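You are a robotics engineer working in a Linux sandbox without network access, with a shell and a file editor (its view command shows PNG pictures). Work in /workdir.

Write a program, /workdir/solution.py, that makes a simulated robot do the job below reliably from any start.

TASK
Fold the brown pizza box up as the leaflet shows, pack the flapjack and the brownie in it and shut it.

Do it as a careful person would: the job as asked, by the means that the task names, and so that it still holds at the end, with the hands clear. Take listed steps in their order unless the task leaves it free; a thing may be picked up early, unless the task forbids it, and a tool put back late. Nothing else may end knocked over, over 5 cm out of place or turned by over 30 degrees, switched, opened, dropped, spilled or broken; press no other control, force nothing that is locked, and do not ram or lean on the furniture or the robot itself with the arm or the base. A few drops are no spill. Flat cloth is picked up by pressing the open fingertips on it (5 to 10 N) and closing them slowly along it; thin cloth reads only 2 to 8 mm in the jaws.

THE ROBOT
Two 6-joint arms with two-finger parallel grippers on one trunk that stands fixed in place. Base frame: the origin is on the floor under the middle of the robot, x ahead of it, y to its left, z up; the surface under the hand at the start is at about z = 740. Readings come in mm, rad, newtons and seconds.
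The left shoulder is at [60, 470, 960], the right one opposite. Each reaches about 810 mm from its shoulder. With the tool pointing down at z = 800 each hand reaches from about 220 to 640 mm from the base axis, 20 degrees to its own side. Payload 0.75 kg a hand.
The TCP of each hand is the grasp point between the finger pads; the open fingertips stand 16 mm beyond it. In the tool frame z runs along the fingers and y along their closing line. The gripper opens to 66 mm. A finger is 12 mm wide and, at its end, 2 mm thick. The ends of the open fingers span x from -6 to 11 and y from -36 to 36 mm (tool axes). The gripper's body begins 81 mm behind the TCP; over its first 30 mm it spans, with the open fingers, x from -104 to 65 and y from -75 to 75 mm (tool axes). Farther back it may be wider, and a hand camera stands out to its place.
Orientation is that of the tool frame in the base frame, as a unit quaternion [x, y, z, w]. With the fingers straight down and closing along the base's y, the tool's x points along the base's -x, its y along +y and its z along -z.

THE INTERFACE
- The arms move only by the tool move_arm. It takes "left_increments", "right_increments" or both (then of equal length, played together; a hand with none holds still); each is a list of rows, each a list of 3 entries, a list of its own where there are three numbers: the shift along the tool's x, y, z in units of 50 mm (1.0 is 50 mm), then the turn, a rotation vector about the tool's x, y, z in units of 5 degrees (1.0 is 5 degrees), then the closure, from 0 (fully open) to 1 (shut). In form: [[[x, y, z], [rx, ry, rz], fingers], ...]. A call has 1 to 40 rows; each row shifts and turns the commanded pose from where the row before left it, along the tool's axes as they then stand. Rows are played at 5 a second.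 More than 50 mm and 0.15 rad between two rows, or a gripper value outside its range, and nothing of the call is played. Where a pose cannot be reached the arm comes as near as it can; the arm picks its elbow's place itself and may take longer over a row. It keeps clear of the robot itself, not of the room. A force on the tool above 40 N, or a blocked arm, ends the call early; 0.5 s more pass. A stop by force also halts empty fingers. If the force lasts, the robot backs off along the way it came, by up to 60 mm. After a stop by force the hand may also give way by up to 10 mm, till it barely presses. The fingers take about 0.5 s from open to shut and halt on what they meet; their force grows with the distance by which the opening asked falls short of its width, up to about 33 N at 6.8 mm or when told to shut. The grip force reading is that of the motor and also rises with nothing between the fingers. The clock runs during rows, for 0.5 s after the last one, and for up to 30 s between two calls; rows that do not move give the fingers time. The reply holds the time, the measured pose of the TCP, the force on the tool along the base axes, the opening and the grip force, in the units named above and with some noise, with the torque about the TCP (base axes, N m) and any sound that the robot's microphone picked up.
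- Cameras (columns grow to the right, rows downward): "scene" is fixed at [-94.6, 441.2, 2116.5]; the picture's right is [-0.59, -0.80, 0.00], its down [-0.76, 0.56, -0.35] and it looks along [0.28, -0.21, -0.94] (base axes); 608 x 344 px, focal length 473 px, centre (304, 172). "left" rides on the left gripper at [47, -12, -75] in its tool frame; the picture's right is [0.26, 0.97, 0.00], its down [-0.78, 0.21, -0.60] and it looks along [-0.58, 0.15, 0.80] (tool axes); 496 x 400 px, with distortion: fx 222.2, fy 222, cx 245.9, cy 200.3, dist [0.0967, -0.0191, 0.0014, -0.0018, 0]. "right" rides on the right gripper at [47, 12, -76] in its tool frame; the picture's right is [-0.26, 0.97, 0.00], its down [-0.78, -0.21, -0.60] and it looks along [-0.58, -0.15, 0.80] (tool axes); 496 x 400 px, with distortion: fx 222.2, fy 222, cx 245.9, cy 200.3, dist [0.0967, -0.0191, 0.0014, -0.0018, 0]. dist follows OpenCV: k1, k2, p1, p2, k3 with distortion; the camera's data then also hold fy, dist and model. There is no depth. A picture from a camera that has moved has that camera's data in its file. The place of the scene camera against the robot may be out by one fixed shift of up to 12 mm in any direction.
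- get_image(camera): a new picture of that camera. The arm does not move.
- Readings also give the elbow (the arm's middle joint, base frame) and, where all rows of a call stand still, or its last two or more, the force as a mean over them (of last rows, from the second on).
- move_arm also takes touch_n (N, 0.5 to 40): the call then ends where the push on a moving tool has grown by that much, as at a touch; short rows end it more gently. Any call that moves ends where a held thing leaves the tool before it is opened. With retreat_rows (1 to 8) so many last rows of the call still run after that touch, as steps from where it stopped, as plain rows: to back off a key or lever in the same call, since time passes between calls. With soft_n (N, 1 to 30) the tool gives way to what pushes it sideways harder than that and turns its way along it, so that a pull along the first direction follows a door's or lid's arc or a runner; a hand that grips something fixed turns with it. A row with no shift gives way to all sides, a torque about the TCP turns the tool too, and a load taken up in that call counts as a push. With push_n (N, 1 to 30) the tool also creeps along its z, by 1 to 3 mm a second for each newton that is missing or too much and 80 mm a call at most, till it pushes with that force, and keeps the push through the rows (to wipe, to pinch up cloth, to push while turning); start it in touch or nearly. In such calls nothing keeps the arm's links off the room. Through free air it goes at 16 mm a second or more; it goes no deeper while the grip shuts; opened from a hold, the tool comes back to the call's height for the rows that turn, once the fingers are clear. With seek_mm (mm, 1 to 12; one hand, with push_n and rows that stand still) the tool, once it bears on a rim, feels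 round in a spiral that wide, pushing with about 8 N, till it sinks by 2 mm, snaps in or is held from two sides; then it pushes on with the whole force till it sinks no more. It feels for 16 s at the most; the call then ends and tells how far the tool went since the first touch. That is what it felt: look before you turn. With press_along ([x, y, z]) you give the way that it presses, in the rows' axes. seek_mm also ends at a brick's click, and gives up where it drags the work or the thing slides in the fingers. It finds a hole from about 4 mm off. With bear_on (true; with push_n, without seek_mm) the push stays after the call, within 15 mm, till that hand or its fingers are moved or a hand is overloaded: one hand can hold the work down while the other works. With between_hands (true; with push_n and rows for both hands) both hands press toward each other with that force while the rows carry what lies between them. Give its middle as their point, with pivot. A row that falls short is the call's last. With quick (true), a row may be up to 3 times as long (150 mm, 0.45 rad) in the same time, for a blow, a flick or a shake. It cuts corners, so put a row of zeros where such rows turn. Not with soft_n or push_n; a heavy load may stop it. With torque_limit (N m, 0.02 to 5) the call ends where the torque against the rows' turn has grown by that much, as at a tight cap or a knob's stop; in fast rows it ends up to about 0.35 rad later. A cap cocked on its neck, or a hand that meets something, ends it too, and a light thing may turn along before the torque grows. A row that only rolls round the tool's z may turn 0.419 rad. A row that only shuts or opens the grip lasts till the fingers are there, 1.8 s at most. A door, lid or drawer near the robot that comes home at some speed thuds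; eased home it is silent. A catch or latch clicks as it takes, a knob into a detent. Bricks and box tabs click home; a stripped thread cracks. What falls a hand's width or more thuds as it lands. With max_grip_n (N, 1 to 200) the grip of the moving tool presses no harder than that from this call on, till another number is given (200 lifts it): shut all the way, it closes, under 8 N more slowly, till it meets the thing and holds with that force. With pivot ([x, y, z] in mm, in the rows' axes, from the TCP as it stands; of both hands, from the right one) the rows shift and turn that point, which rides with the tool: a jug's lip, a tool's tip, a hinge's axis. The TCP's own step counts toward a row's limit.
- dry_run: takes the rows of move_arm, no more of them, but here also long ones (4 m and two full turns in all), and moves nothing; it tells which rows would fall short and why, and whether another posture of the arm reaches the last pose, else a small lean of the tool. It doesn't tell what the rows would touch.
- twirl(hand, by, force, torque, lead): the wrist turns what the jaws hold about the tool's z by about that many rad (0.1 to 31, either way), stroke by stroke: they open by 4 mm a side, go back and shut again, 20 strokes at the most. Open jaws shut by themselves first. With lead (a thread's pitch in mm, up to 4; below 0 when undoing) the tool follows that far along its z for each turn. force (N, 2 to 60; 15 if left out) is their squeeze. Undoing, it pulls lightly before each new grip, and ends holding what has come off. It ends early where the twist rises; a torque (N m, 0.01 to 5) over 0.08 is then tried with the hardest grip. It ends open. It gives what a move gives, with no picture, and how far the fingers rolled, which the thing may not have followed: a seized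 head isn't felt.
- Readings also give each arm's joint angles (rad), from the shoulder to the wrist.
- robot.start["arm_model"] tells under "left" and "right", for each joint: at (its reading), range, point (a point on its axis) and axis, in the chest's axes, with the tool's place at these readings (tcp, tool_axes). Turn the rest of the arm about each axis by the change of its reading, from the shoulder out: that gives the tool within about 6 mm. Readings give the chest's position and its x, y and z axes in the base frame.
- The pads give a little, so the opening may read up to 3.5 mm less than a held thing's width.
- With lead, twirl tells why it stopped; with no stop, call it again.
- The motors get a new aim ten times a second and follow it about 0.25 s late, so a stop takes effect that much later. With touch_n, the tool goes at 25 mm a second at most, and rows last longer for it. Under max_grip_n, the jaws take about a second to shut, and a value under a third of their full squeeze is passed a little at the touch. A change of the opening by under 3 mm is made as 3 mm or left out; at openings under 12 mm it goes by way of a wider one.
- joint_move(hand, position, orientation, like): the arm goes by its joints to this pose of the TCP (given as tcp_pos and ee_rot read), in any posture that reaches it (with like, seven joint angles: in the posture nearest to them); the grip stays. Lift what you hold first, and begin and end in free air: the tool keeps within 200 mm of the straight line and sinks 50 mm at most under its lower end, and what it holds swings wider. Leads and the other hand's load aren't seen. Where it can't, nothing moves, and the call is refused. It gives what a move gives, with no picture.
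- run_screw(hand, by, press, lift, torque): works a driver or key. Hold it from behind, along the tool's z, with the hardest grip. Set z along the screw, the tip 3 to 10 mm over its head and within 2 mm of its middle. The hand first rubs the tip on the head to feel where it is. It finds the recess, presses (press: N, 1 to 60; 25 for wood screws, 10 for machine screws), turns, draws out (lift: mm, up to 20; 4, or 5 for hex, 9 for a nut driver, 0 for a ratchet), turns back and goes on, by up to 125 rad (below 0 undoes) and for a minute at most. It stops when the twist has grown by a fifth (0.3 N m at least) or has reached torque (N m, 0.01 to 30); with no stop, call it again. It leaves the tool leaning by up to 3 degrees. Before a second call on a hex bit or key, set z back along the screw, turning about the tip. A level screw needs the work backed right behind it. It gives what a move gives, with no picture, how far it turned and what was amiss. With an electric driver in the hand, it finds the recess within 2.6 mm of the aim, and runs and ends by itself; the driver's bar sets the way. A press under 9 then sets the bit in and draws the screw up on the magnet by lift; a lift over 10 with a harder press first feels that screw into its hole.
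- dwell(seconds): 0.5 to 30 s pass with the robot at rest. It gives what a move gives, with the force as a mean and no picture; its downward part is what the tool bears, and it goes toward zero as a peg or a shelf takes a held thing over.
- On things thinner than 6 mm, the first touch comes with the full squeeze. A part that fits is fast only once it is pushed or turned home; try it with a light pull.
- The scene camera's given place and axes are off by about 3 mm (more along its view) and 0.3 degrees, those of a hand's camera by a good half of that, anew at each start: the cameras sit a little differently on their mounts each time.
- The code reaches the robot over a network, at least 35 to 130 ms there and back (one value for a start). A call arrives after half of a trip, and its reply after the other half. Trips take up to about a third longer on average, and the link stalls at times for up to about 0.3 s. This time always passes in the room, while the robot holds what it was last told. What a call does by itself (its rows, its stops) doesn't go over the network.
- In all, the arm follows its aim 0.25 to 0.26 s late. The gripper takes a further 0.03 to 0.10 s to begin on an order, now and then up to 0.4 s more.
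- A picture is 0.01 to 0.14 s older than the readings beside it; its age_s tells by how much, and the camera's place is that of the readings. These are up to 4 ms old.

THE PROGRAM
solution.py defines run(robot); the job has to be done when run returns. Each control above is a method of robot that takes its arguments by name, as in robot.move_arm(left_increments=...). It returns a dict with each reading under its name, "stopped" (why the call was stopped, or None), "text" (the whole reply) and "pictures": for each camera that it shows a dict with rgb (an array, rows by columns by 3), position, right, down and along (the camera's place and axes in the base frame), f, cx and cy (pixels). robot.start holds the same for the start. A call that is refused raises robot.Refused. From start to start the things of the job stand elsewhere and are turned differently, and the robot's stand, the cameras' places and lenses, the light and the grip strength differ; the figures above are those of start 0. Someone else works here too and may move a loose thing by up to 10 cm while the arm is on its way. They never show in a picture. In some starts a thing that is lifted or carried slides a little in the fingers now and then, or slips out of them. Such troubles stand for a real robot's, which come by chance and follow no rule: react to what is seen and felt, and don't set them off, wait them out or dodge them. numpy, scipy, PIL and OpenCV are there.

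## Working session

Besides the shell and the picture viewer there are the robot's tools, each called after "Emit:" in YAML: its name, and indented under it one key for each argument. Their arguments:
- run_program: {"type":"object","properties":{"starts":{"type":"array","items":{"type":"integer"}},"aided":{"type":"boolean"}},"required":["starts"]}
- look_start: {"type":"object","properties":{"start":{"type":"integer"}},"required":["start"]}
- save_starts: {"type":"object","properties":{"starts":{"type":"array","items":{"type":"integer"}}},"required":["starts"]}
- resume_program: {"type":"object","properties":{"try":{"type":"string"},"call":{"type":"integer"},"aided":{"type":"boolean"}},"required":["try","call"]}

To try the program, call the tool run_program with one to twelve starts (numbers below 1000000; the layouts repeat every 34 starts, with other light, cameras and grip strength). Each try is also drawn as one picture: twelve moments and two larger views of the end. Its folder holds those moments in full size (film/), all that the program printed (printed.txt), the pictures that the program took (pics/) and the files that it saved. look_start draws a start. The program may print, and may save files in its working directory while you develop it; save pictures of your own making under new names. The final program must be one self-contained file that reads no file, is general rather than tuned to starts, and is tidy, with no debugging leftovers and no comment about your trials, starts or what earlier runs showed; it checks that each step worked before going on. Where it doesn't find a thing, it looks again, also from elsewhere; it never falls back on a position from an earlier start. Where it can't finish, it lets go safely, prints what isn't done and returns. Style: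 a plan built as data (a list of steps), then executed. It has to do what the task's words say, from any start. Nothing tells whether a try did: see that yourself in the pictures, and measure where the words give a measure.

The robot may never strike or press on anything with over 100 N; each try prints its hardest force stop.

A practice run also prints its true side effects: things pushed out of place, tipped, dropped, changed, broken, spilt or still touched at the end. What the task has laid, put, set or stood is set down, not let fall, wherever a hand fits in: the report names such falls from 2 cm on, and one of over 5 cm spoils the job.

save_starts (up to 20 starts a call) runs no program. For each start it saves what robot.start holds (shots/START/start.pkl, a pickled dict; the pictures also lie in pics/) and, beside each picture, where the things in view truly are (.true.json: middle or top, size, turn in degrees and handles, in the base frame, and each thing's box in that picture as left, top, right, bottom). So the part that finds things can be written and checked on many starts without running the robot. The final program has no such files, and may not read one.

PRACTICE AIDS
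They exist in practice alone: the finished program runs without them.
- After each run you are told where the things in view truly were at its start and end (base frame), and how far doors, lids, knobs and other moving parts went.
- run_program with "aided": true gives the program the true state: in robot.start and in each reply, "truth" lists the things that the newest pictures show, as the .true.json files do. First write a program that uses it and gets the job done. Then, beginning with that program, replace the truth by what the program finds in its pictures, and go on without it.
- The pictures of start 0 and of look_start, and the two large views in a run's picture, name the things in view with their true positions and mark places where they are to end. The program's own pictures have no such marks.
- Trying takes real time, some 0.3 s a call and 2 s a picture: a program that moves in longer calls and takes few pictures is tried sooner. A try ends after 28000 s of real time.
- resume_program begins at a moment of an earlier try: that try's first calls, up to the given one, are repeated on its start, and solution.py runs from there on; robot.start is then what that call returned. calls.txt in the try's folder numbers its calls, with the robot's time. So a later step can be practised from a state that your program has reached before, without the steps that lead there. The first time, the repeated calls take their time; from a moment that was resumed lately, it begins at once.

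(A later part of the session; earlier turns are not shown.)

View /tmp/m0.png

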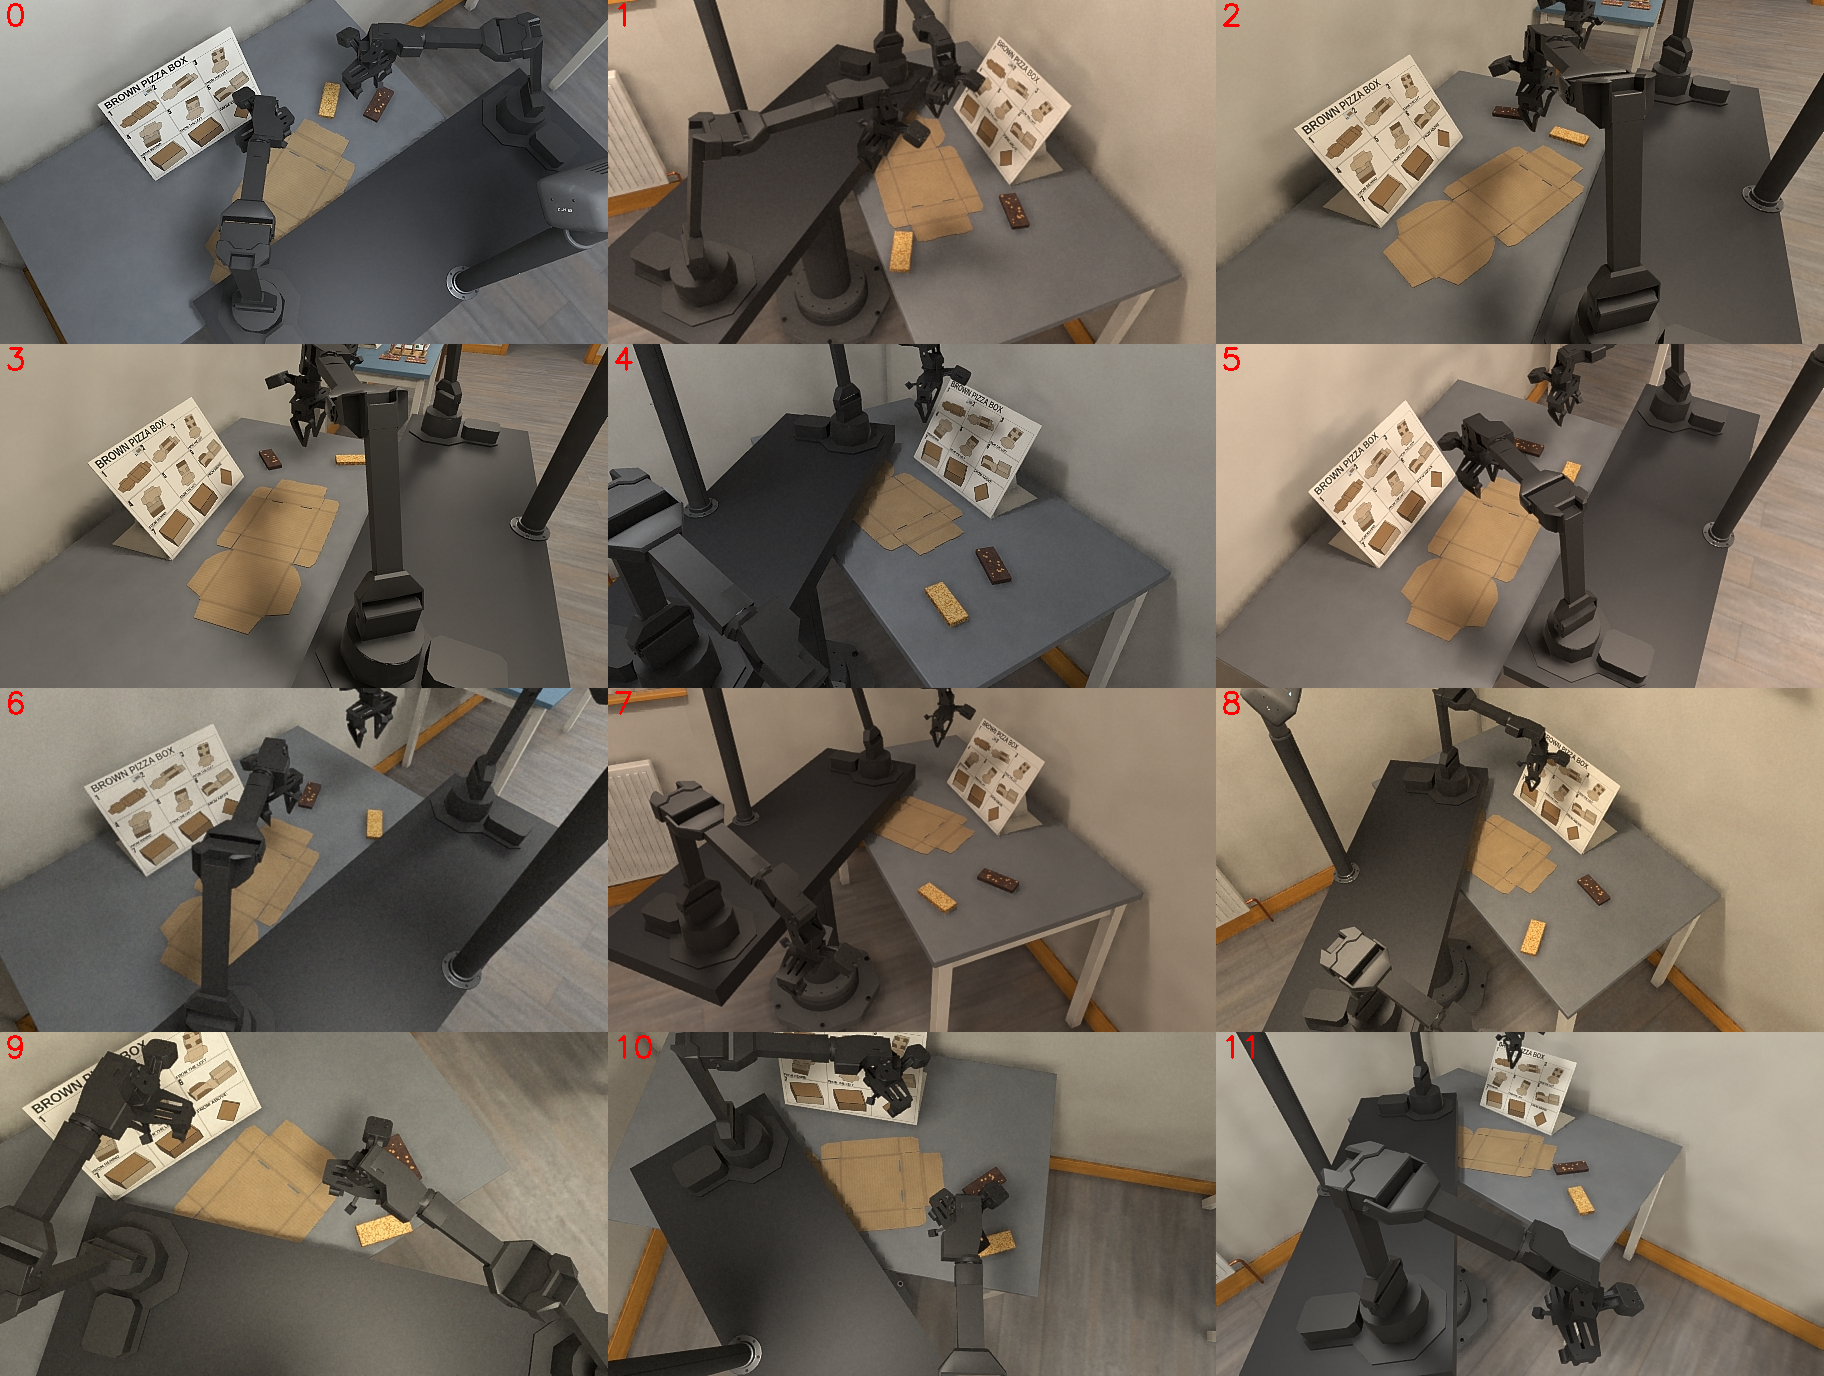

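View /tmp/m1.png

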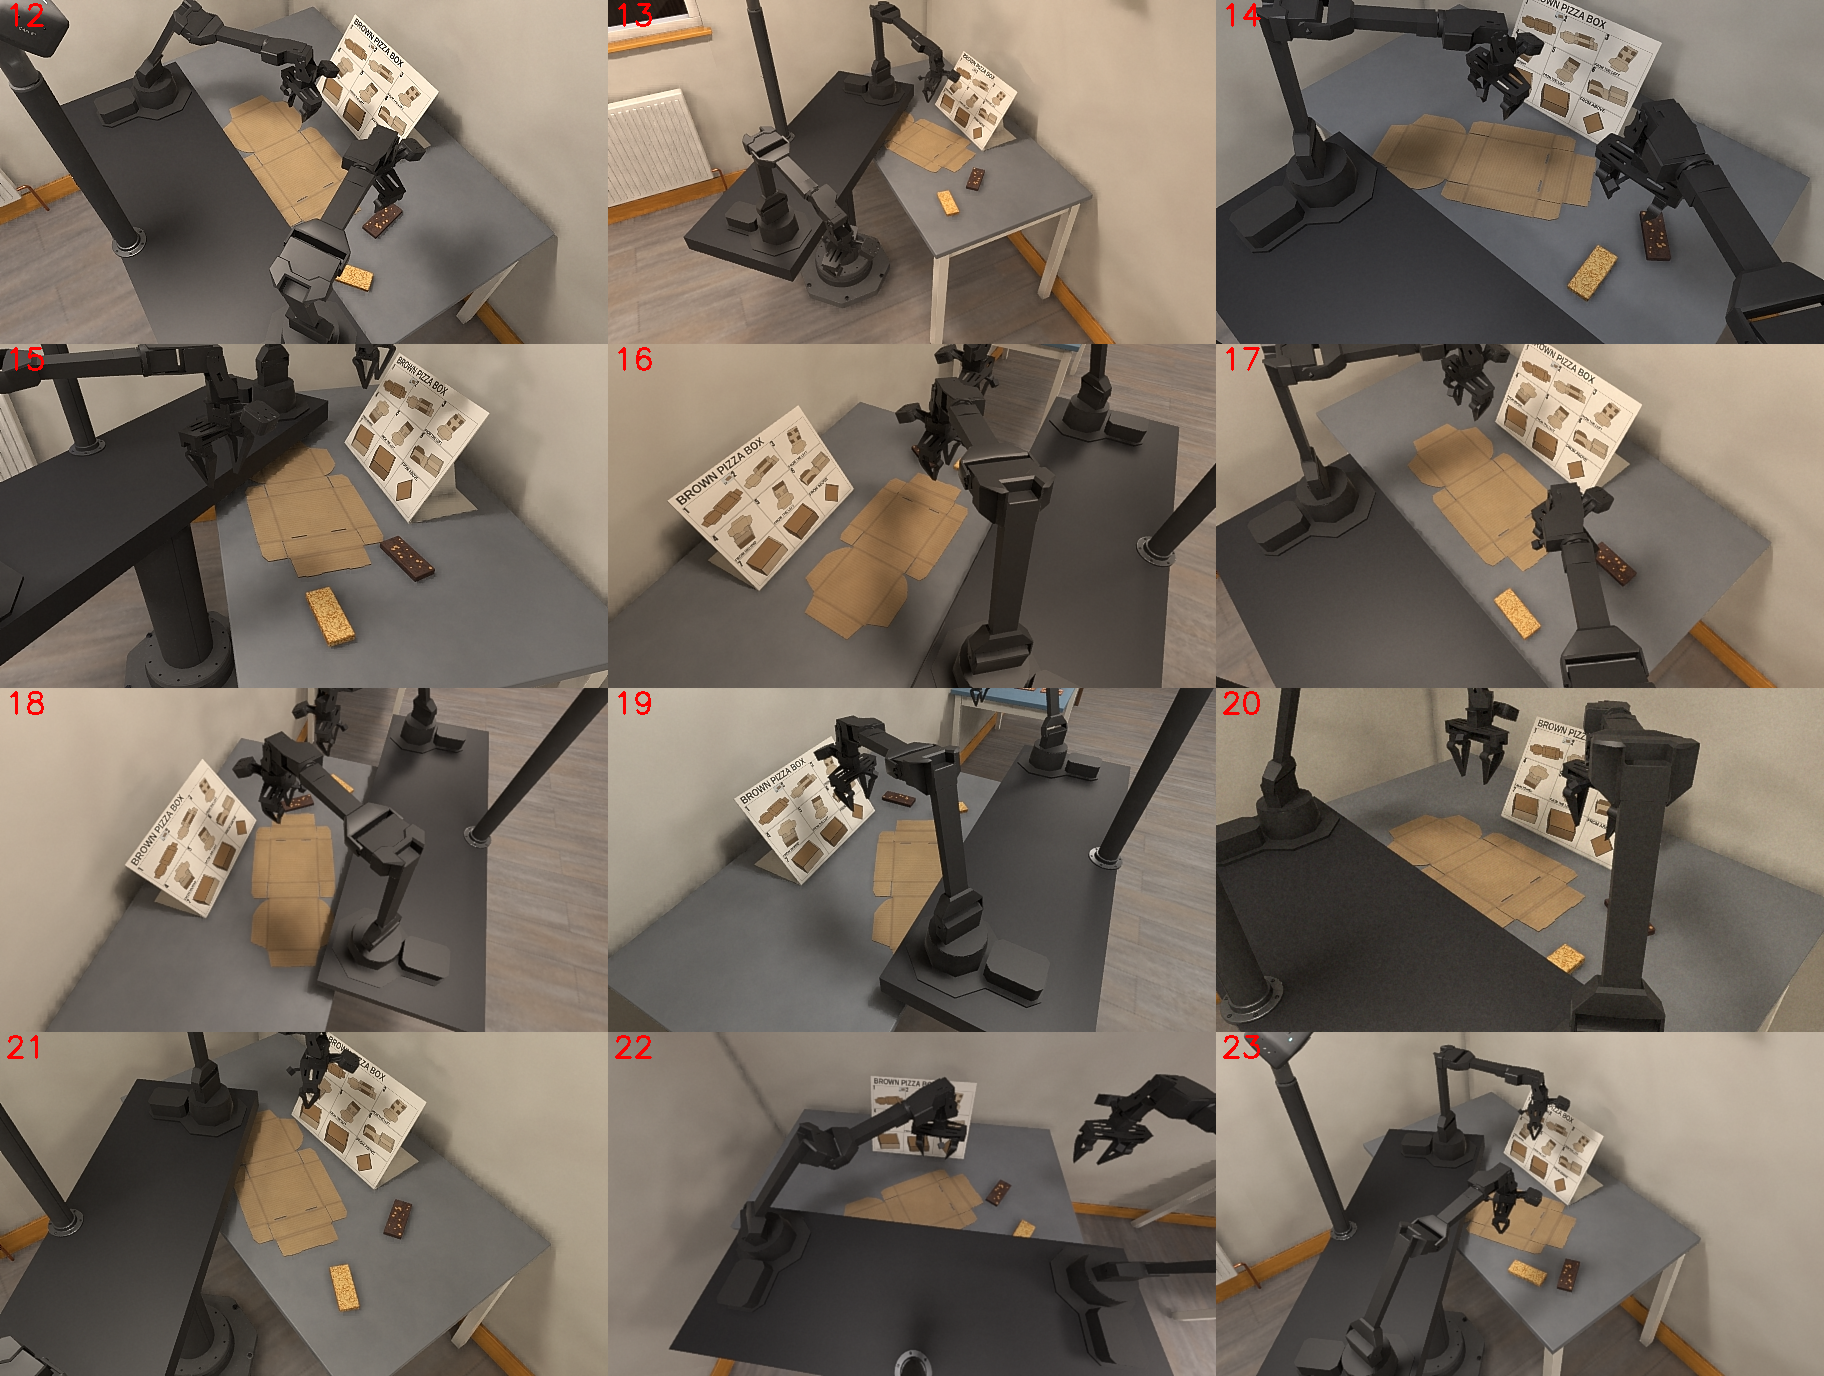

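View /tmp/m2.png

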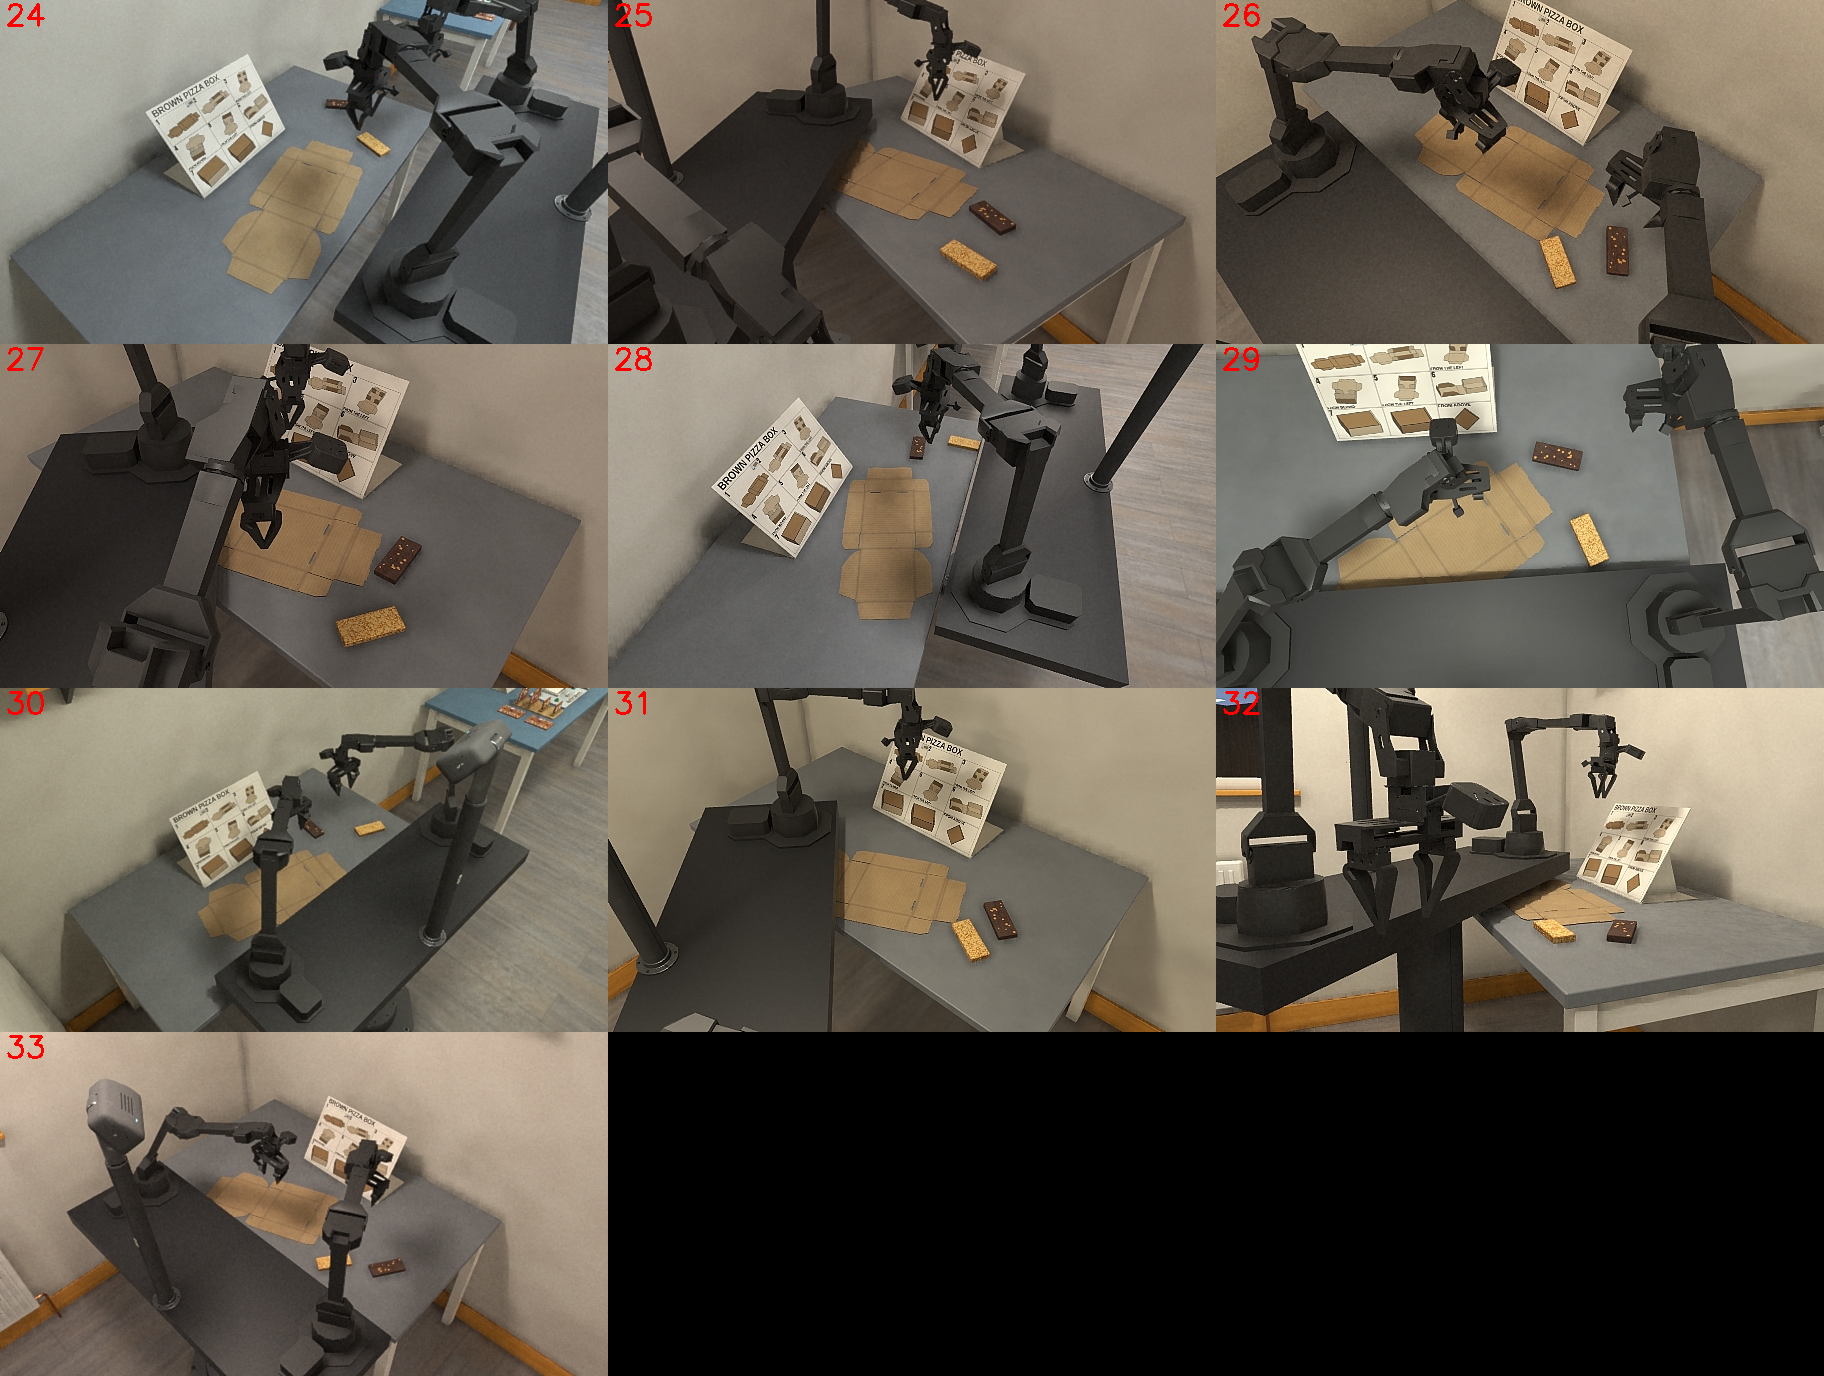

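```bash
cd /workdir; cat > /tmp/t.py <<'E'
import json,numpy as np,glob
parts={}
for i in range(34):
    T={}
    for f in glob.glob(f'shots/{i}/pics/*.true.json'):
        for t in json.load(open(f))['things']: T[t['name']]=t
    b=T.get('brown pizza box')
    g=lambda n:(T[n]['centre'],T[n]['yaw'],T[n]['size']) if n in T else None
    print(i,g('brown pizza box'),g('flapjack'),g('brownie'),g('leaflet'))
    if b:
        c=np.array(b['centre']);a=np.radians(b['yaw']);R=np.array([[np.cos(a),np.sin(a),0],[-np.sin(a),np.cos(a),0],[0,0,1]])
        for n,t in T.items():
            if 'pivot' in t:
                parts.setdefault(n,[]).append(np.r_[R@(t['centre']-c),R@(t['pivot']-c),R@t['axis'],R@(t.get('handles',[c])[0]-c),t['now'],t['shut_open']])
np.set_printoptions(precision=1,suppress=True,linewidth=200)
for n,v in parts.items():
    v=np.array(v);print(n[16:].ljust(18),len(v),v.mean(0),v.std(0).max())
E
python3 /tmp/t.py
```

```text
0 ([312.0, 179.0, 741.0], 24.0, [173.0, 183.0, 3.0]) ([475.0, -83.0, 748.0], 42.0, [52.0, 125.0, 16.0]) ([370.0, -205.0, 748.0], -156.0, [52.0, 125.0, 16.0]) ([667.0, 308.0, 873.0], -90.0, [420.0, 193.0, 265.0])
1 ([353.0, 118.0, 741.0], 39.0, [173.0, 183.0, 3.0]) ([399.0, -146.0, 748.0], -160.0, [52.0, 125.0, 16.0]) ([634.0, 119.0, 748.0], 34.0, [52.0, 125.0, 16.0]) ([513.0, 435.0, 873.0], -45.0, [420.0, 193.0, 265.0])
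2 ([390.0, 108.0, 741.0], -23.0, [173.0, 183.0, 3.0]) ([318.0, -188.0, 748.0], -95.0, [52.0, 125.0, 16.0]) ([556.0, -246.0, 748.0], -80.0, [52.0, 125.0, 16.0]) None
3 ([421.0, 111.0, 741.0], 4.0, [173.0, 183.0, 3.0]) ([328.0, -304.0, 748.0], 114.0, [52.0, 125.0, 16.0]) ([611.0, -190.0, 748.0], -136.0, [52.0, 125.0, 16.0]) None
4 ([280.0, 250.0, 741.0], 51.0, [173.0, 183.0, 3.0]) ([490.0, -105.0, 748.0], -140.0, [52.0, 125.0, 16.0]) ([586.0, 55.0, 748.0], 27.0, [52.0, 125.0, 16.0]) ([476.0, 475.0, 873.0], -44.0, [420.0, 193.0, 265.0])
5 ([428.0, 212.0, 741.0], 2.0, [173.0, 183.0, 3.0]) ([287.0, -102.0, 748.0], 3.0, [52.0, 125.0, 16.0]) ([480.0, -168.0, 748.0], 93.0, [52.0, 125.0, 16.0]) None
6 ([395.0, 107.0, 741.0], 17.0, [173.0, 183.0, 3.0]) ([262.0, -291.0, 748.0], -142.0, [52.0, 125.0, 16.0]) ([516.0, -238.0, 748.0], -152.0, [52.0, 125.0, 16.0]) None
7 ([288.0, 333.0, 741.0], 76.0, [173.0, 183.0, 3.0]) ([506.0, -31.0, 748.0], -117.0, [52.0, 125.0, 16.0]) ([658.0, 119.0, 748.0], -102.0, [52.0, 125.0, 16.0]) ([513.0, 584.0, 873.0], -45.0, [420.0, 193.0, 265.0])
8 ([283.0, 240.0, 741.0], 59.0, [173.0, 183.0, 3.0]) ([451.0, -115.0, 748.0], 170.0, [52.0, 125.0, 16.0]) ([641.0, 104.0, 748.0], 41.0, [52.0, 125.0, 16.0]) ([506.0, 478.0, 873.0], -44.0, [420.0, 193.0, 265.0])
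9 ([258.0, 273.0, 741.0], 63.0, [173.0, 183.0, 3.0]) ([265.0, -37.0, 748.0], -150.0, [52.0, 125.0, 16.0]) ([439.0, -45.0, 748.0], -52.0, [52.0, 125.0, 16.0]) ([406.0, 530.0, 873.0], -42.0, [420.0, 193.0, 265.0])
10 ([293.0, 221.0, 741.0], 60.0, [173.0, 183.0, 3.0]) ([467.0, -126.0, 748.0], 70.0, [52.0, 125.0, 16.0]) ([560.0, 26.0, 748.0], 89.0, [52.0, 125.0, 16.0]) ([429.0, 518.0, 873.0], -45.0, [420.0, 193.0, 265.0])
11 ([351.0, 260.0, 741.0], 69.0, [173.0, 183.0, 3.0]) ([589.0, -71.0, 748.0], 7.0, [52.0, 125.0, 16.0]) ([598.0, 106.0, 748.0], -87.0, [52.0, 125.0, 16.0]) ([492.0, 557.0, 873.0], -47.0, [420.0, 193.0, 265.0])
12 ([330.0, 9.0, 741.0], 0.0, [173.0, 183.0, 3.0]) ([257.0, -355.0, 748.0], -143.0, [52.0, 125.0, 16.0]) ([443.0, -264.0, 748.0], -76.0, [52.0, 125.0, 16.0]) None
13 ([356.0, 283.0, 741.0], 70.0, [173.0, 183.0, 3.0]) ([552.0, -57.0, 748.0], 36.0, [52.0, 125.0, 16.0]) ([621.0, 117.0, 748.0], 0.0, [52.0, 125.0, 16.0]) ([512.0, 528.0, 873.0], -42.0, [420.0, 193.0, 265.0])
14 ([433.0, 253.0, 741.0], 27.0, [173.0, 183.0, 3.0]) ([319.0, -83.0, 748.0], 93.0, [52.0, 125.0, 16.0]) ([489.0, -136.0, 748.0], -51.0, [52.0, 125.0, 16.0]) None
15 ([369.0, 174.0, 741.0], 46.0, [173.0, 183.0, 3.0]) ([570.0, -89.0, 748.0], -129.0, [52.0, 125.0, 16.0]) ([635.0, 138.0, 748.0], -120.0, [52.0, 125.0, 16.0]) ([497.0, 471.0, 873.0], -41.0, [420.0, 193.0, 265.0])
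16 ([420.0, 144.0, 741.0], -3.0, [173.0, 183.0, 3.0]) ([329.0, -164.0, 748.0], -96.0, [52.0, 125.0, 16.0]) ([504.0, -155.0, 748.0], -126.0, [52.0, 125.0, 16.0]) None
17 ([424.0, 237.0, 741.0], -2.0, [173.0, 183.0, 3.0]) ([250.0, -48.0, 748.0], -3.0, [52.0, 125.0, 16.0]) ([527.0, -109.0, 748.0], 0.0, [52.0, 125.0, 16.0]) None
18 ([378.0, 222.0, 741.0], 19.0, [173.0, 183.0, 3.0]) ([313.0, -178.0, 748.0], 60.0, [52.0, 125.0, 16.0]) ([447.0, -33.0, 748.0], 126.0, [52.0, 125.0, 16.0]) ([670.0, 307.0, 873.0], -90.0, [420.0, 193.0, 265.0])
19 ([298.0, 163.0, 741.0], 27.0, [173.0, 183.0, 3.0]) ([318.0, -128.0, 748.0], 136.0, [52.0, 125.0, 16.0]) ([525.0, -103.0, 748.0], -87.0, [52.0, 125.0, 16.0]) ([665.0, 211.0, 873.0], -90.0, [420.0, 193.0, 265.0])
20 ([366.0, 70.0, 741.0], 1.0, [173.0, 183.0, 3.0]) ([230.0, -237.0, 748.0], 90.0, [52.0, 125.0, 16.0]) ([457.0, -251.0, 748.0], 156.0, [52.0, 125.0, 16.0]) None
21 ([331.0, 264.0, 741.0], 29.0, [173.0, 183.0, 3.0]) ([534.0, -30.0, 748.0], -161.0, [52.0, 125.0, 16.0]) ([665.0, 211.0, 748.0], 167.0, [52.0, 125.0, 16.0]) ([507.0, 527.0, 873.0], -44.0, [420.0, 193.0, 265.0])
22 ([312.0, 10.0, 741.0], 31.0, [173.0, 183.0, 3.0]) ([221.0, -338.0, 748.0], 59.0, [52.0, 125.0, 16.0]) ([404.0, -273.0, 748.0], 59.0, [52.0, 125.0, 16.0]) ([670.0, 80.0, 873.0], -89.0, [420.0, 193.0, 265.0])
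23 ([363.0, 223.0, 741.0], 73.0, [173.0, 183.0, 3.0]) ([430.0, -40.0, 748.0], 67.0, [52.0, 125.0, 16.0]) ([568.0, -34.0, 748.0], 169.0, [52.0, 125.0, 16.0]) ([474.0, 523.0, 873.0], -46.0, [420.0, 193.0, 265.0])
24 ([468.0, 274.0, 741.0], 10.0, [173.0, 183.0, 3.0]) ([387.0, -24.0, 748.0], 71.0, [52.0, 125.0, 16.0]) ([613.0, -176.0, 748.0], 118.0, [52.0, 125.0, 16.0]) None
25 ([335.0, 250.0, 741.0], 66.0, [173.0, 183.0, 3.0]) ([546.0, -65.0, 748.0], 53.0, [52.0, 125.0, 16.0]) ([598.0, 102.0, 748.0], -139.0, [52.0, 125.0, 16.0]) ([482.0, 567.0, 873.0], -46.0, [420.0, 193.0, 265.0])
26 ([444.0, 67.0, 741.0], 8.0, [173.0, 183.0, 3.0]) ([314.0, -159.0, 748.0], 150.0, [52.0, 125.0, 16.0]) ([439.0, -249.0, 748.0], -54.0, [52.0, 125.0, 16.0]) None
27 ([327.0, 270.0, 741.0], 62.0, [173.0, 183.0, 3.0]) ([471.0, 1.0, 748.0], 101.0, [52.0, 125.0, 16.0]) ([567.0, 161.0, 748.0], -42.0, [52.0, 125.0, 16.0]) ([451.0, 587.0, 873.0], -46.0, [420.0, 193.0, 265.0])
28 ([430.0, 242.0, 741.0], 18.0, [173.0, 183.0, 3.0]) ([257.0, -177.0, 748.0], -92.0, [52.0, 125.0, 16.0]) ([427.0, -96.0, 748.0], -170.0, [52.0, 125.0, 16.0]) None
29 ([302.0, -12.0, 741.0], 31.0, [173.0, 183.0, 3.0]) ([264.0, -317.0, 748.0], 109.0, [52.0, 125.0, 16.0]) ([488.0, -258.0, 748.0], -17.0, [52.0, 125.0, 16.0]) ([667.0, 104.0, 873.0], -91.0, [420.0, 193.0, 265.0])
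30 ([336.0, 120.0, 741.0], -13.0, [173.0, 183.0, 3.0]) ([332.0, -333.0, 748.0], 157.0, [52.0, 125.0, 16.0]) ([516.0, -157.0, 748.0], 83.0, [52.0, 125.0, 16.0]) ([659.0, 167.0, 873.0], -90.0, [420.0, 193.0, 265.0])
31 ([324.0, 270.0, 741.0], 69.0, [173.0, 183.0, 3.0]) ([518.0, 56.0, 748.0], 14.0, [52.0, 125.0, 16.0]) ([611.0, 117.0, 748.0], -174.0, [52.0, 125.0, 16.0]) ([505.0, 596.0, 873.0], -46.0, [420.0, 193.0, 265.0])
32 ([263.0, 238.0, 741.0], 41.0, [173.0, 183.0, 3.0]) ([357.0, -34.0, 748.0], -137.0, [52.0, 125.0, 16.0]) ([496.0, 30.0, 748.0], -174.0, [52.0, 125.0, 16.0]) ([407.0, 541.0, 873.0], -47.0, [420.0, 193.0, 265.0])
33 ([415.0, 46.0, 741.0], 20.0, [173.0, 183.0, 3.0]) ([325.0, -251.0, 748.0], -125.0, [52.0, 125.0, 16.0]) ([436.0, -408.0, 748.0], -123.0, [52.0, 125.0, 16.0]) None
right side         34 [115.2   0.4   0.   86.5   0.2   0.    0.   -1.    0.    0.    0.    0.    0.   90.    0. ] 0.6479885413830077
right back ear     33 [114.7 117.8   0.  115.5  88.5   0.    1.    0.    0.  110.5 140.5   0.    0.   90.    0. ] 0.627888380677055
back wall          34 [ -0.3 120.3   0.   -0.3  91.7   0.    1.    0.    0.    0.    0.    0.    0.   90.    0. ] 0.5466543734644017
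inner wall         32 [   0.2 -183.6    0.     0.2 -155.3    0.    -1.    -0.     0.     0.4 -203.7    0.     0.    90.     0. ] 0.7935791954737792
wall top           34 [   0.2 -152.1    0.     0.3 -148.5    0.    -1.    -0.     0.     0.     0.     0.     0.    90.     0. ] 0.6496605524577657
right front ear    33 [ 115.2 -117.4    0.   115.9  -87.9    0.    -1.    -0.     0.   111.1 -139.9    0.     0.    90.     0. ] 0.7094157941316691
left front ear     31 [-114.9 -117.8    0.  -115.7  -88.3    0.    -1.    -0.     0.  -103.6 -140.3    0.     0.    90.     0. ] 0.6286180170229837
front wall         34 [   0.2 -120.3    0.     0.1  -91.5    0.    -1.    -0.     0.     0.     0.     0.     0.    90.     0. ] 0.5783211297892317
left side          33 [-115.3   -0.1    0.   -86.7   -0.2    0.    -0.     1.     0.     0.     0.     0.     0.    90.     0. ] 0.5329389719488957
right lid wing     16 [104.  238.9   0.   81.5 235.4   0.    0.   -1.    0.  122.7 252.6   0.    0.   90.    0. ] 0.9377136241367887
lid                28 [ -0.4 235.3   0.   -0.3 148.6   0.    1.    0.    0.    0.    0.    0.    0.   90.    0. ] 0.9405815398086242
left back ear      24 [-115.2  117.5    0.  -115.8   88.1    0.     1.     0.     0.  -104.   140.2    0.     0.    90.     0. ] 0.7559790154336343
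left lid wing      14 [-104.9  238.8    0.   -82.4  235.4    0.    -0.     1.     0.  -123.5  252.4    0.     0.    90.     0. ] 1.1913839681180718
```

```bash
mkdir -p /workdir/dev; cd /workdir; cat > solution.py <<'E'
import numpy as np, pickle
from scipy.spatial.transform import Rotation as Rot
def look(robot,hand,campos,target,st,up=(0,0,1)):
    # tool pose such that camera looks at target
    s=1 if hand=='left' else -1
    ct=np.array([47,-12*s,-75.]); Rc=np.array([[0.26*s,0.97,0],[-0.78,0.21*s,-0.6],[-0.58,0.15*s,0.8]]).T
    Rc=Rot.from_matrix(Rc).as_matrix()
    a=np.array(target,float)-campos; a/=np.linalg.norm(a)
    d=np.array(up,float); d=d-a*(a@d); d/=np.linalg.norm(d)
    Rw=np.array([np.cross(d,a),d,a]).T
    Rt=Rw@Rc.T
    p=np.array(campos)-Rt@ct
    try:
        r=robot.joint_move(hand=hand,position=p.tolist(),orientation=Rot.from_matrix(Rt).as_quat().tolist())
        print(p,r['text'])
    except robot.Refused as e:
        print('refused',e); return
    r=robot.get_image(camera=hand)
    print(r.keys())
def run(robot):
    st=robot.start
    c=np.array([640,308,873.])
    n=np.array([-0.87,0,0.5])
    look(robot,'left',c+n*260,c,st)
    for dy in (130,0,-130):
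        for dz in (50,-30):
            t=c+np.array([0.5,0,0.87])*dz+[0,dy,0]
            look(robot,'left',t+n*170,t,st)
    look(robot,'left',np.array([330,200,1050.]),np.array([331,200,740.]),st,up=(1,0,0))
    look(robot,'left',np.array([340,100,920.]),np.array([341,100,740.]),st,up=(1,0,0))
    look(robot,'left',np.array([330,330,1000.]),np.array([250,350,740.]),st,up=(1,0,0))
    robot.get_image(camera='scene')
E
```

```text
(no output)
```

Emit:
run_program:
  starts: [0]
  aided: true

```text
start 0: the program ran to its end; ended at 14 s after 21 calls; force stops 0; side effects: none; picture: runs/003_start0/film.png
truly, at the start (base frame, mm): brown pizza box middle [312.0, 179.0, 741.0], turned 24.0 degrees; flapjack middle [475.0, -83.0, 748.0], turned 42.0 degrees; brown pizza box inside top [311.0, 180.0, 743.0], turned 24.0 degrees; brownie middle [370.0, -205.0, 748.0], turned -156.0 degrees; brown pizza box right side middle [417.0, 226.0, 741.0], turned to -0.0 degrees (shut 90.0, open 0.0); brown pizza box right back ear middle [368.0, 333.0, 741.0], turned to 0.0 degrees (shut 90.0, open 0.0); brown pizza box back wall middle [262.0, 289.0, 741.0], turned to -0.0 degrees (shut 90.0, open 0.0); brown pizza box inner wall middle [387.0, 11.0, 741.0], turned to -0.0 degrees (shut 90.0, open 0.0); brown pizza box wall top middle [374.0, 40.0, 741.0], turned to -0.0 degrees (shut 90.0, open 0.0); brown pizza box right front ear middle [465.0, 118.0, 741.0], turned to -0.0 degrees (shut 90.0, open 0.0); brown pizza box left front ear middle [255.0, 24.0, 741.0], turned to -0.0 degrees (shut 90.0, open 0.0); brown pizza box front wall middle [361.0, 69.0, 741.0], turned to -0.0 degrees (shut 90.0, open 0.0); brown pizza box left side middle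 [206.0, 132.0, 741.0], turned to 0.0 degrees (shut 90.0, open 0.0); brown pizza box right lid wing middle [309.0, 439.0, 741.0], turned to 0.0 degrees (shut 90.0, open 0.0); brown pizza box lid middle [215.0, 394.0, 741.0], turned to 0.0 degrees (shut 90.0, open 0.0); leaflet middle [667.0, 308.0, 873.0], turned -90.0 degrees
truly, at the end (base frame, mm): brown pizza box middle [312.0, 179.0, 741.0], turned 24.0 degrees; flapjack middle [475.0, -83.0, 748.0], turned 42.0 degrees; brown pizza box inside top [311.0, 180.0, 743.0], turned 24.0 degrees; brownie middle [370.0, -205.0, 748.0], turned -156.0 degrees; brown pizza box back wall middle [262.0, 289.0, 741.0], turned to -0.0 degrees (shut 90.0, open 0.0); brown pizza box right back ear middle [368.0, 333.0, 741.0], turned to 0.0 degrees (shut 90.0, open 0.0); brown pizza box right lid wing middle [309.0, 439.0, 741.0], turned to 0.0 degrees (shut 90.0, open 0.0); brown pizza box lid middle [215.0, 394.0, 741.0], turned to 0.0 degrees (shut 90.0, open 0.0); brown pizza box right side middle [417.0, 226.0, 741.0], turned to -0.0 degrees (shut 90.0, open 0.0); brown pizza box left back ear middle [158.0, 239.0, 741.0], turned to 0.0 degrees (shut 90.0, open 0.0); brown pizza box left lid wing middle [119.0, 354.0, 741.0], turned to 0.0 degrees (shut 90.0, open 0.0); brown pizza box lid flap middle [170.0, 494.0, 741.0], turned to 0.0 degrees (shut 90.0, open 0.0); brown pizza box left side middle [206.0, 132.0, 741.0], turned to 0.0 degrees (shut 90.0, open 0.0); brown pizza box inner wall middle [387.0, 11.0, 741.0], turned to -0.0 degrees (shut 90.0, open 0.0); brown pizza box wall top middle [374.0, 40.0, 741.0], turned to -0.0 degrees (shut 90.0, open 0.0); brown pizza box left front ear middle [255.0, 24.0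, 741.0], turned to -0.0 degrees (shut 90.0, open 0.0)
truly, parts that move: brown pizza box right side turns from 90 (shut) to 0 (open) degrees: -0 at the start, -0 to -0 on the way, -0 at the end; brown pizza box right back ear turns from 90 (shut) to 0 (open) degrees: 0 at the start, 0 to 0 on the way, 0 at the end; brown pizza box back wall turns from 90 (shut) to 0 (open) degrees: -0 at the start, -0 to -0 on the way, -0 at the end; brown pizza box inner wall turns from 90 (shut) to 0 (open) degrees: -0 at the start, -0 to -0 on the way, -0 at the end; brown pizza box wall top turns from 90 (shut) to 0 (open) degrees: -0 at the start, -0 to -0 on the way, -0 at the end; brown pizza box right front ear turns from 90 (shut) to 0 (open) degrees: -0 at the start, -0 to -0 on the way, -0 at the end; brown pizza box left front ear turns from 90 (shut) to 0 (open) degrees: -0 at the start, -0 to -0 on the way, -0 at the end; brown pizza box front wall turns from 90 (shut) to 0 (open) degrees: -0 at the start, -0 to -0 on the way, -0 at the end
d', 'text', 'taken', 'truth', 'pictures'])
[324.33141954 199.65989619 960.86105495] time_s: 11.1
left_tcp_pos: [325.6, 200.6, 948.2]
left_ee_rot: [0.118, 0.94, -0.03, -0.32]
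left_wrist_force: [3.0, -2.1, -0.5]
left_wrist_torque: [0.02, 0.01, 0.03]
left_grip_width: 65.9
left_grasp_force: 0.0
left_joint angles: [0.614, 0.471, 0.0, 1.417, 0.353, 1.81, 0.349]
left_elbow: [215.1, 361.0, 1200.0]
right_tcp_pos: [342.7, -81.5, 1017.0]
right_ee_rot: [-0.004, 1.0, -0.01, -0.007]
right_wrist_force: [-0.8, -0.4, 0.1]
right_wrist_torque: [0.02, 0.02, -0.01]
right_grip_width: 65.9
right_grasp_force: 0.1
right_joint angles: [0.942, 0.456, 0.0, 1.072, 0.0, 1.639, 0.934]
right_elbow: [169.0, -319.9, 1203.1]
chest position: [0.1, 0.0, 960.1]
chest axes: [[1.0, 0.0, 0.0], [0.0, 1.0, 0.0], [0.0, 0.0, 1.0]]
dict_keys(['stopped', 'text', 'taken', 'truth', 'pictures'])
[334.53910202  99.65989619 830.84809075] time_s: 12.4
left_tcp_pos: [330.9, 104.6, 823.9]
left_ee_rot: [0.124, 0.939, -0.03, -0.319]
left_wrist_force: [-3.2, 2.5, 0.6]
left_wrist_torque: [0.01, 0.0, -0.03]
left_grip_width: 65.9
left_grasp_force: 0.0
left_joint angles: [0.756, 0.866, 0.0, 1.14, 0.412, 1.651, 0.417]
left_elbow: [254.0, 286.8, 1109.0]
right_tcp_pos: [342.7, -81.5, 1017.0]
right_ee_rot: [-0.004, 1.0, -0.01, -0.007]
right_wrist_force: [0.7, 0.3, 0.4]
right_wrist_torque: [0.0, 0.03, -0.01]
right_grip_width: 65.9
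right_grasp_force: 0.0
right_joint angles: [0.942, 0.456, 0.0, 1.072, 0.0, 1.639, 0.934]
right_elbow: [169.0, -319.9, 1203.1]
chest position: [0.1, 0.0, 960.1]
chest axes: [[1.0, 0.0, 0.0], [0.0, 1.0, 0.0], [0.0, 0.0, 1.0]]
dict_keys(['stopped', 'text', 'taken', 'truth', 'pictures'])
[298.16740217 336.06152756 916.76573062] time_s: 13.9
left_tcp_pos: [298.1, 334.9, 908.5]
left_ee_rot: [0.097, 0.883, -0.021, -0.459]
left_wrist_force: [2.4, -1.4, -0.6]
left_wrist_torque: [-0.03, -0.02, -0.03]
left_grip_width: 65.9
left_grasp_force: 0.0
left_joint angles: [0.349, 0.459, 0.0, 1.752, 0.241, 1.861, 0.08]
left_elbow: [234.9, 406.0, 1203.0]
right_tcp_pos: [342.7, -81.5, 1017.0]
right_ee_rot: [-0.004, 1.0, -0.01, -0.007]
right_wrist_force: [-0.3, 0.3, -0.4]
right_wrist_torque: [-0.01, 0.0, 0.0]
right_grip_width: 65.9
right_grasp_force: 0.1
right_joint angles: [0.942, 0.456, 0.0, 1.072, 0.0, 1.639, 0.934]
right_elbow: [169.0, -319.9, 1203.1]
chest position: [0.1, 0.0, 960.1]
chest axes: [[1.0, 0.0001, 0.0], [-0.0001, 1.0, 0.0], [0.0, 0.0, 1.0]]
dict_keys(['stopped', 'text', 'taken', 'truth', 'pictures'])
```

```bash
cd /workdir; ls -R runs/003_start0 | head -80; cat runs/003_start0/calls.txt; grep -i refus runs/003_start0/printed.txt; cat > dev/mont.py <<'E'
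import sys,numpy as np,cv2
# usage: mont.py out cols scale [r] files...
out=sys.argv[1];cols=int(sys.argv[2]);sc=float(sys.argv[3]);fs=sys.argv[4:]
rot=False
if fs[0]=='r': rot=True;fs=fs[1:]
ims=[]
for f in fs:
    im=cv2.imread(f)
    if rot and 'scene' not in f: im=im[::-1,::-1]
    im=cv2.resize(im,None,fx=sc,fy=sc,interpolation=cv2.INTER_CUBIC if sc>1 else cv2.INTER_AREA)
    cv2.putText(im,f.split('/')[-1][:-4],(3,14),0,0.5,(0,255,255),1)
    ims.append(im)
H=max(i.shape[0] for i in ims);W=max(i.shape[1] for i in ims)
rows=(len(ims)+cols-1)//cols
M=np.zeros((rows*H,cols*W,3),np.uint8)
for k,im in enumerate(ims): M[k//cols*H:k//cols*H+im.shape[0],k%cols*W:k%cols*W+im.shape[1]]=im
cv2.imwrite(out,M)
E
python3 dev/mont.py /tmp/a.png 3 1.2 r $(ls runs/003_start0/pics/*_left.png)
```

```text
runs/003_start0:
calls.txt
film
film.png
pics
printed.txt
solution.py

runs/003_start0/film:
00_0s.png
01_0s.png
02_5s.png
03_5s.png
04_5s.png
05_11s.png
06_11s.png
07_14s.png
08_14s.png
09_14s.png
10_14s.png
11_14s.png

runs/003_start0/pics:
000_left.json
000_left.png
000_right.json
000_right.png
000_scene.json
000_scene.png
002_left.json
002_left.png
004_left.json
004_left.png
006_left.json
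006_left.png
009_left.json
009_left.png
011_left.json
011_left.png
013_left.json
013_left.png
015_left.json
015_left.png
018_left.json
018_left.png
020_left.json
020_left.png
022_left.json
022_left.png
023_scene.json
023_scene.png
1 1.4 s joint_move
2 1.5 s get_image
3 2.7 s joint_move
4 2.7 s get_image
5 3.8 s joint_move
6 3.9 s get_image
7 5.2 s joint_move
8 5.2 s get_image
9 6.3 s joint_move
10 6.4 s get_image
11 8.0 s joint_move
12 8.0 s get_image
13 9.2 s joint_move
14 9.3 s get_image
15 11.1 s joint_move
16 11.1 s get_image
17 12.4 s joint_move
18 12.4 s get_image
19 13.9 s joint_move
20 13.9 s get_image
21 14.0 s get_image
```

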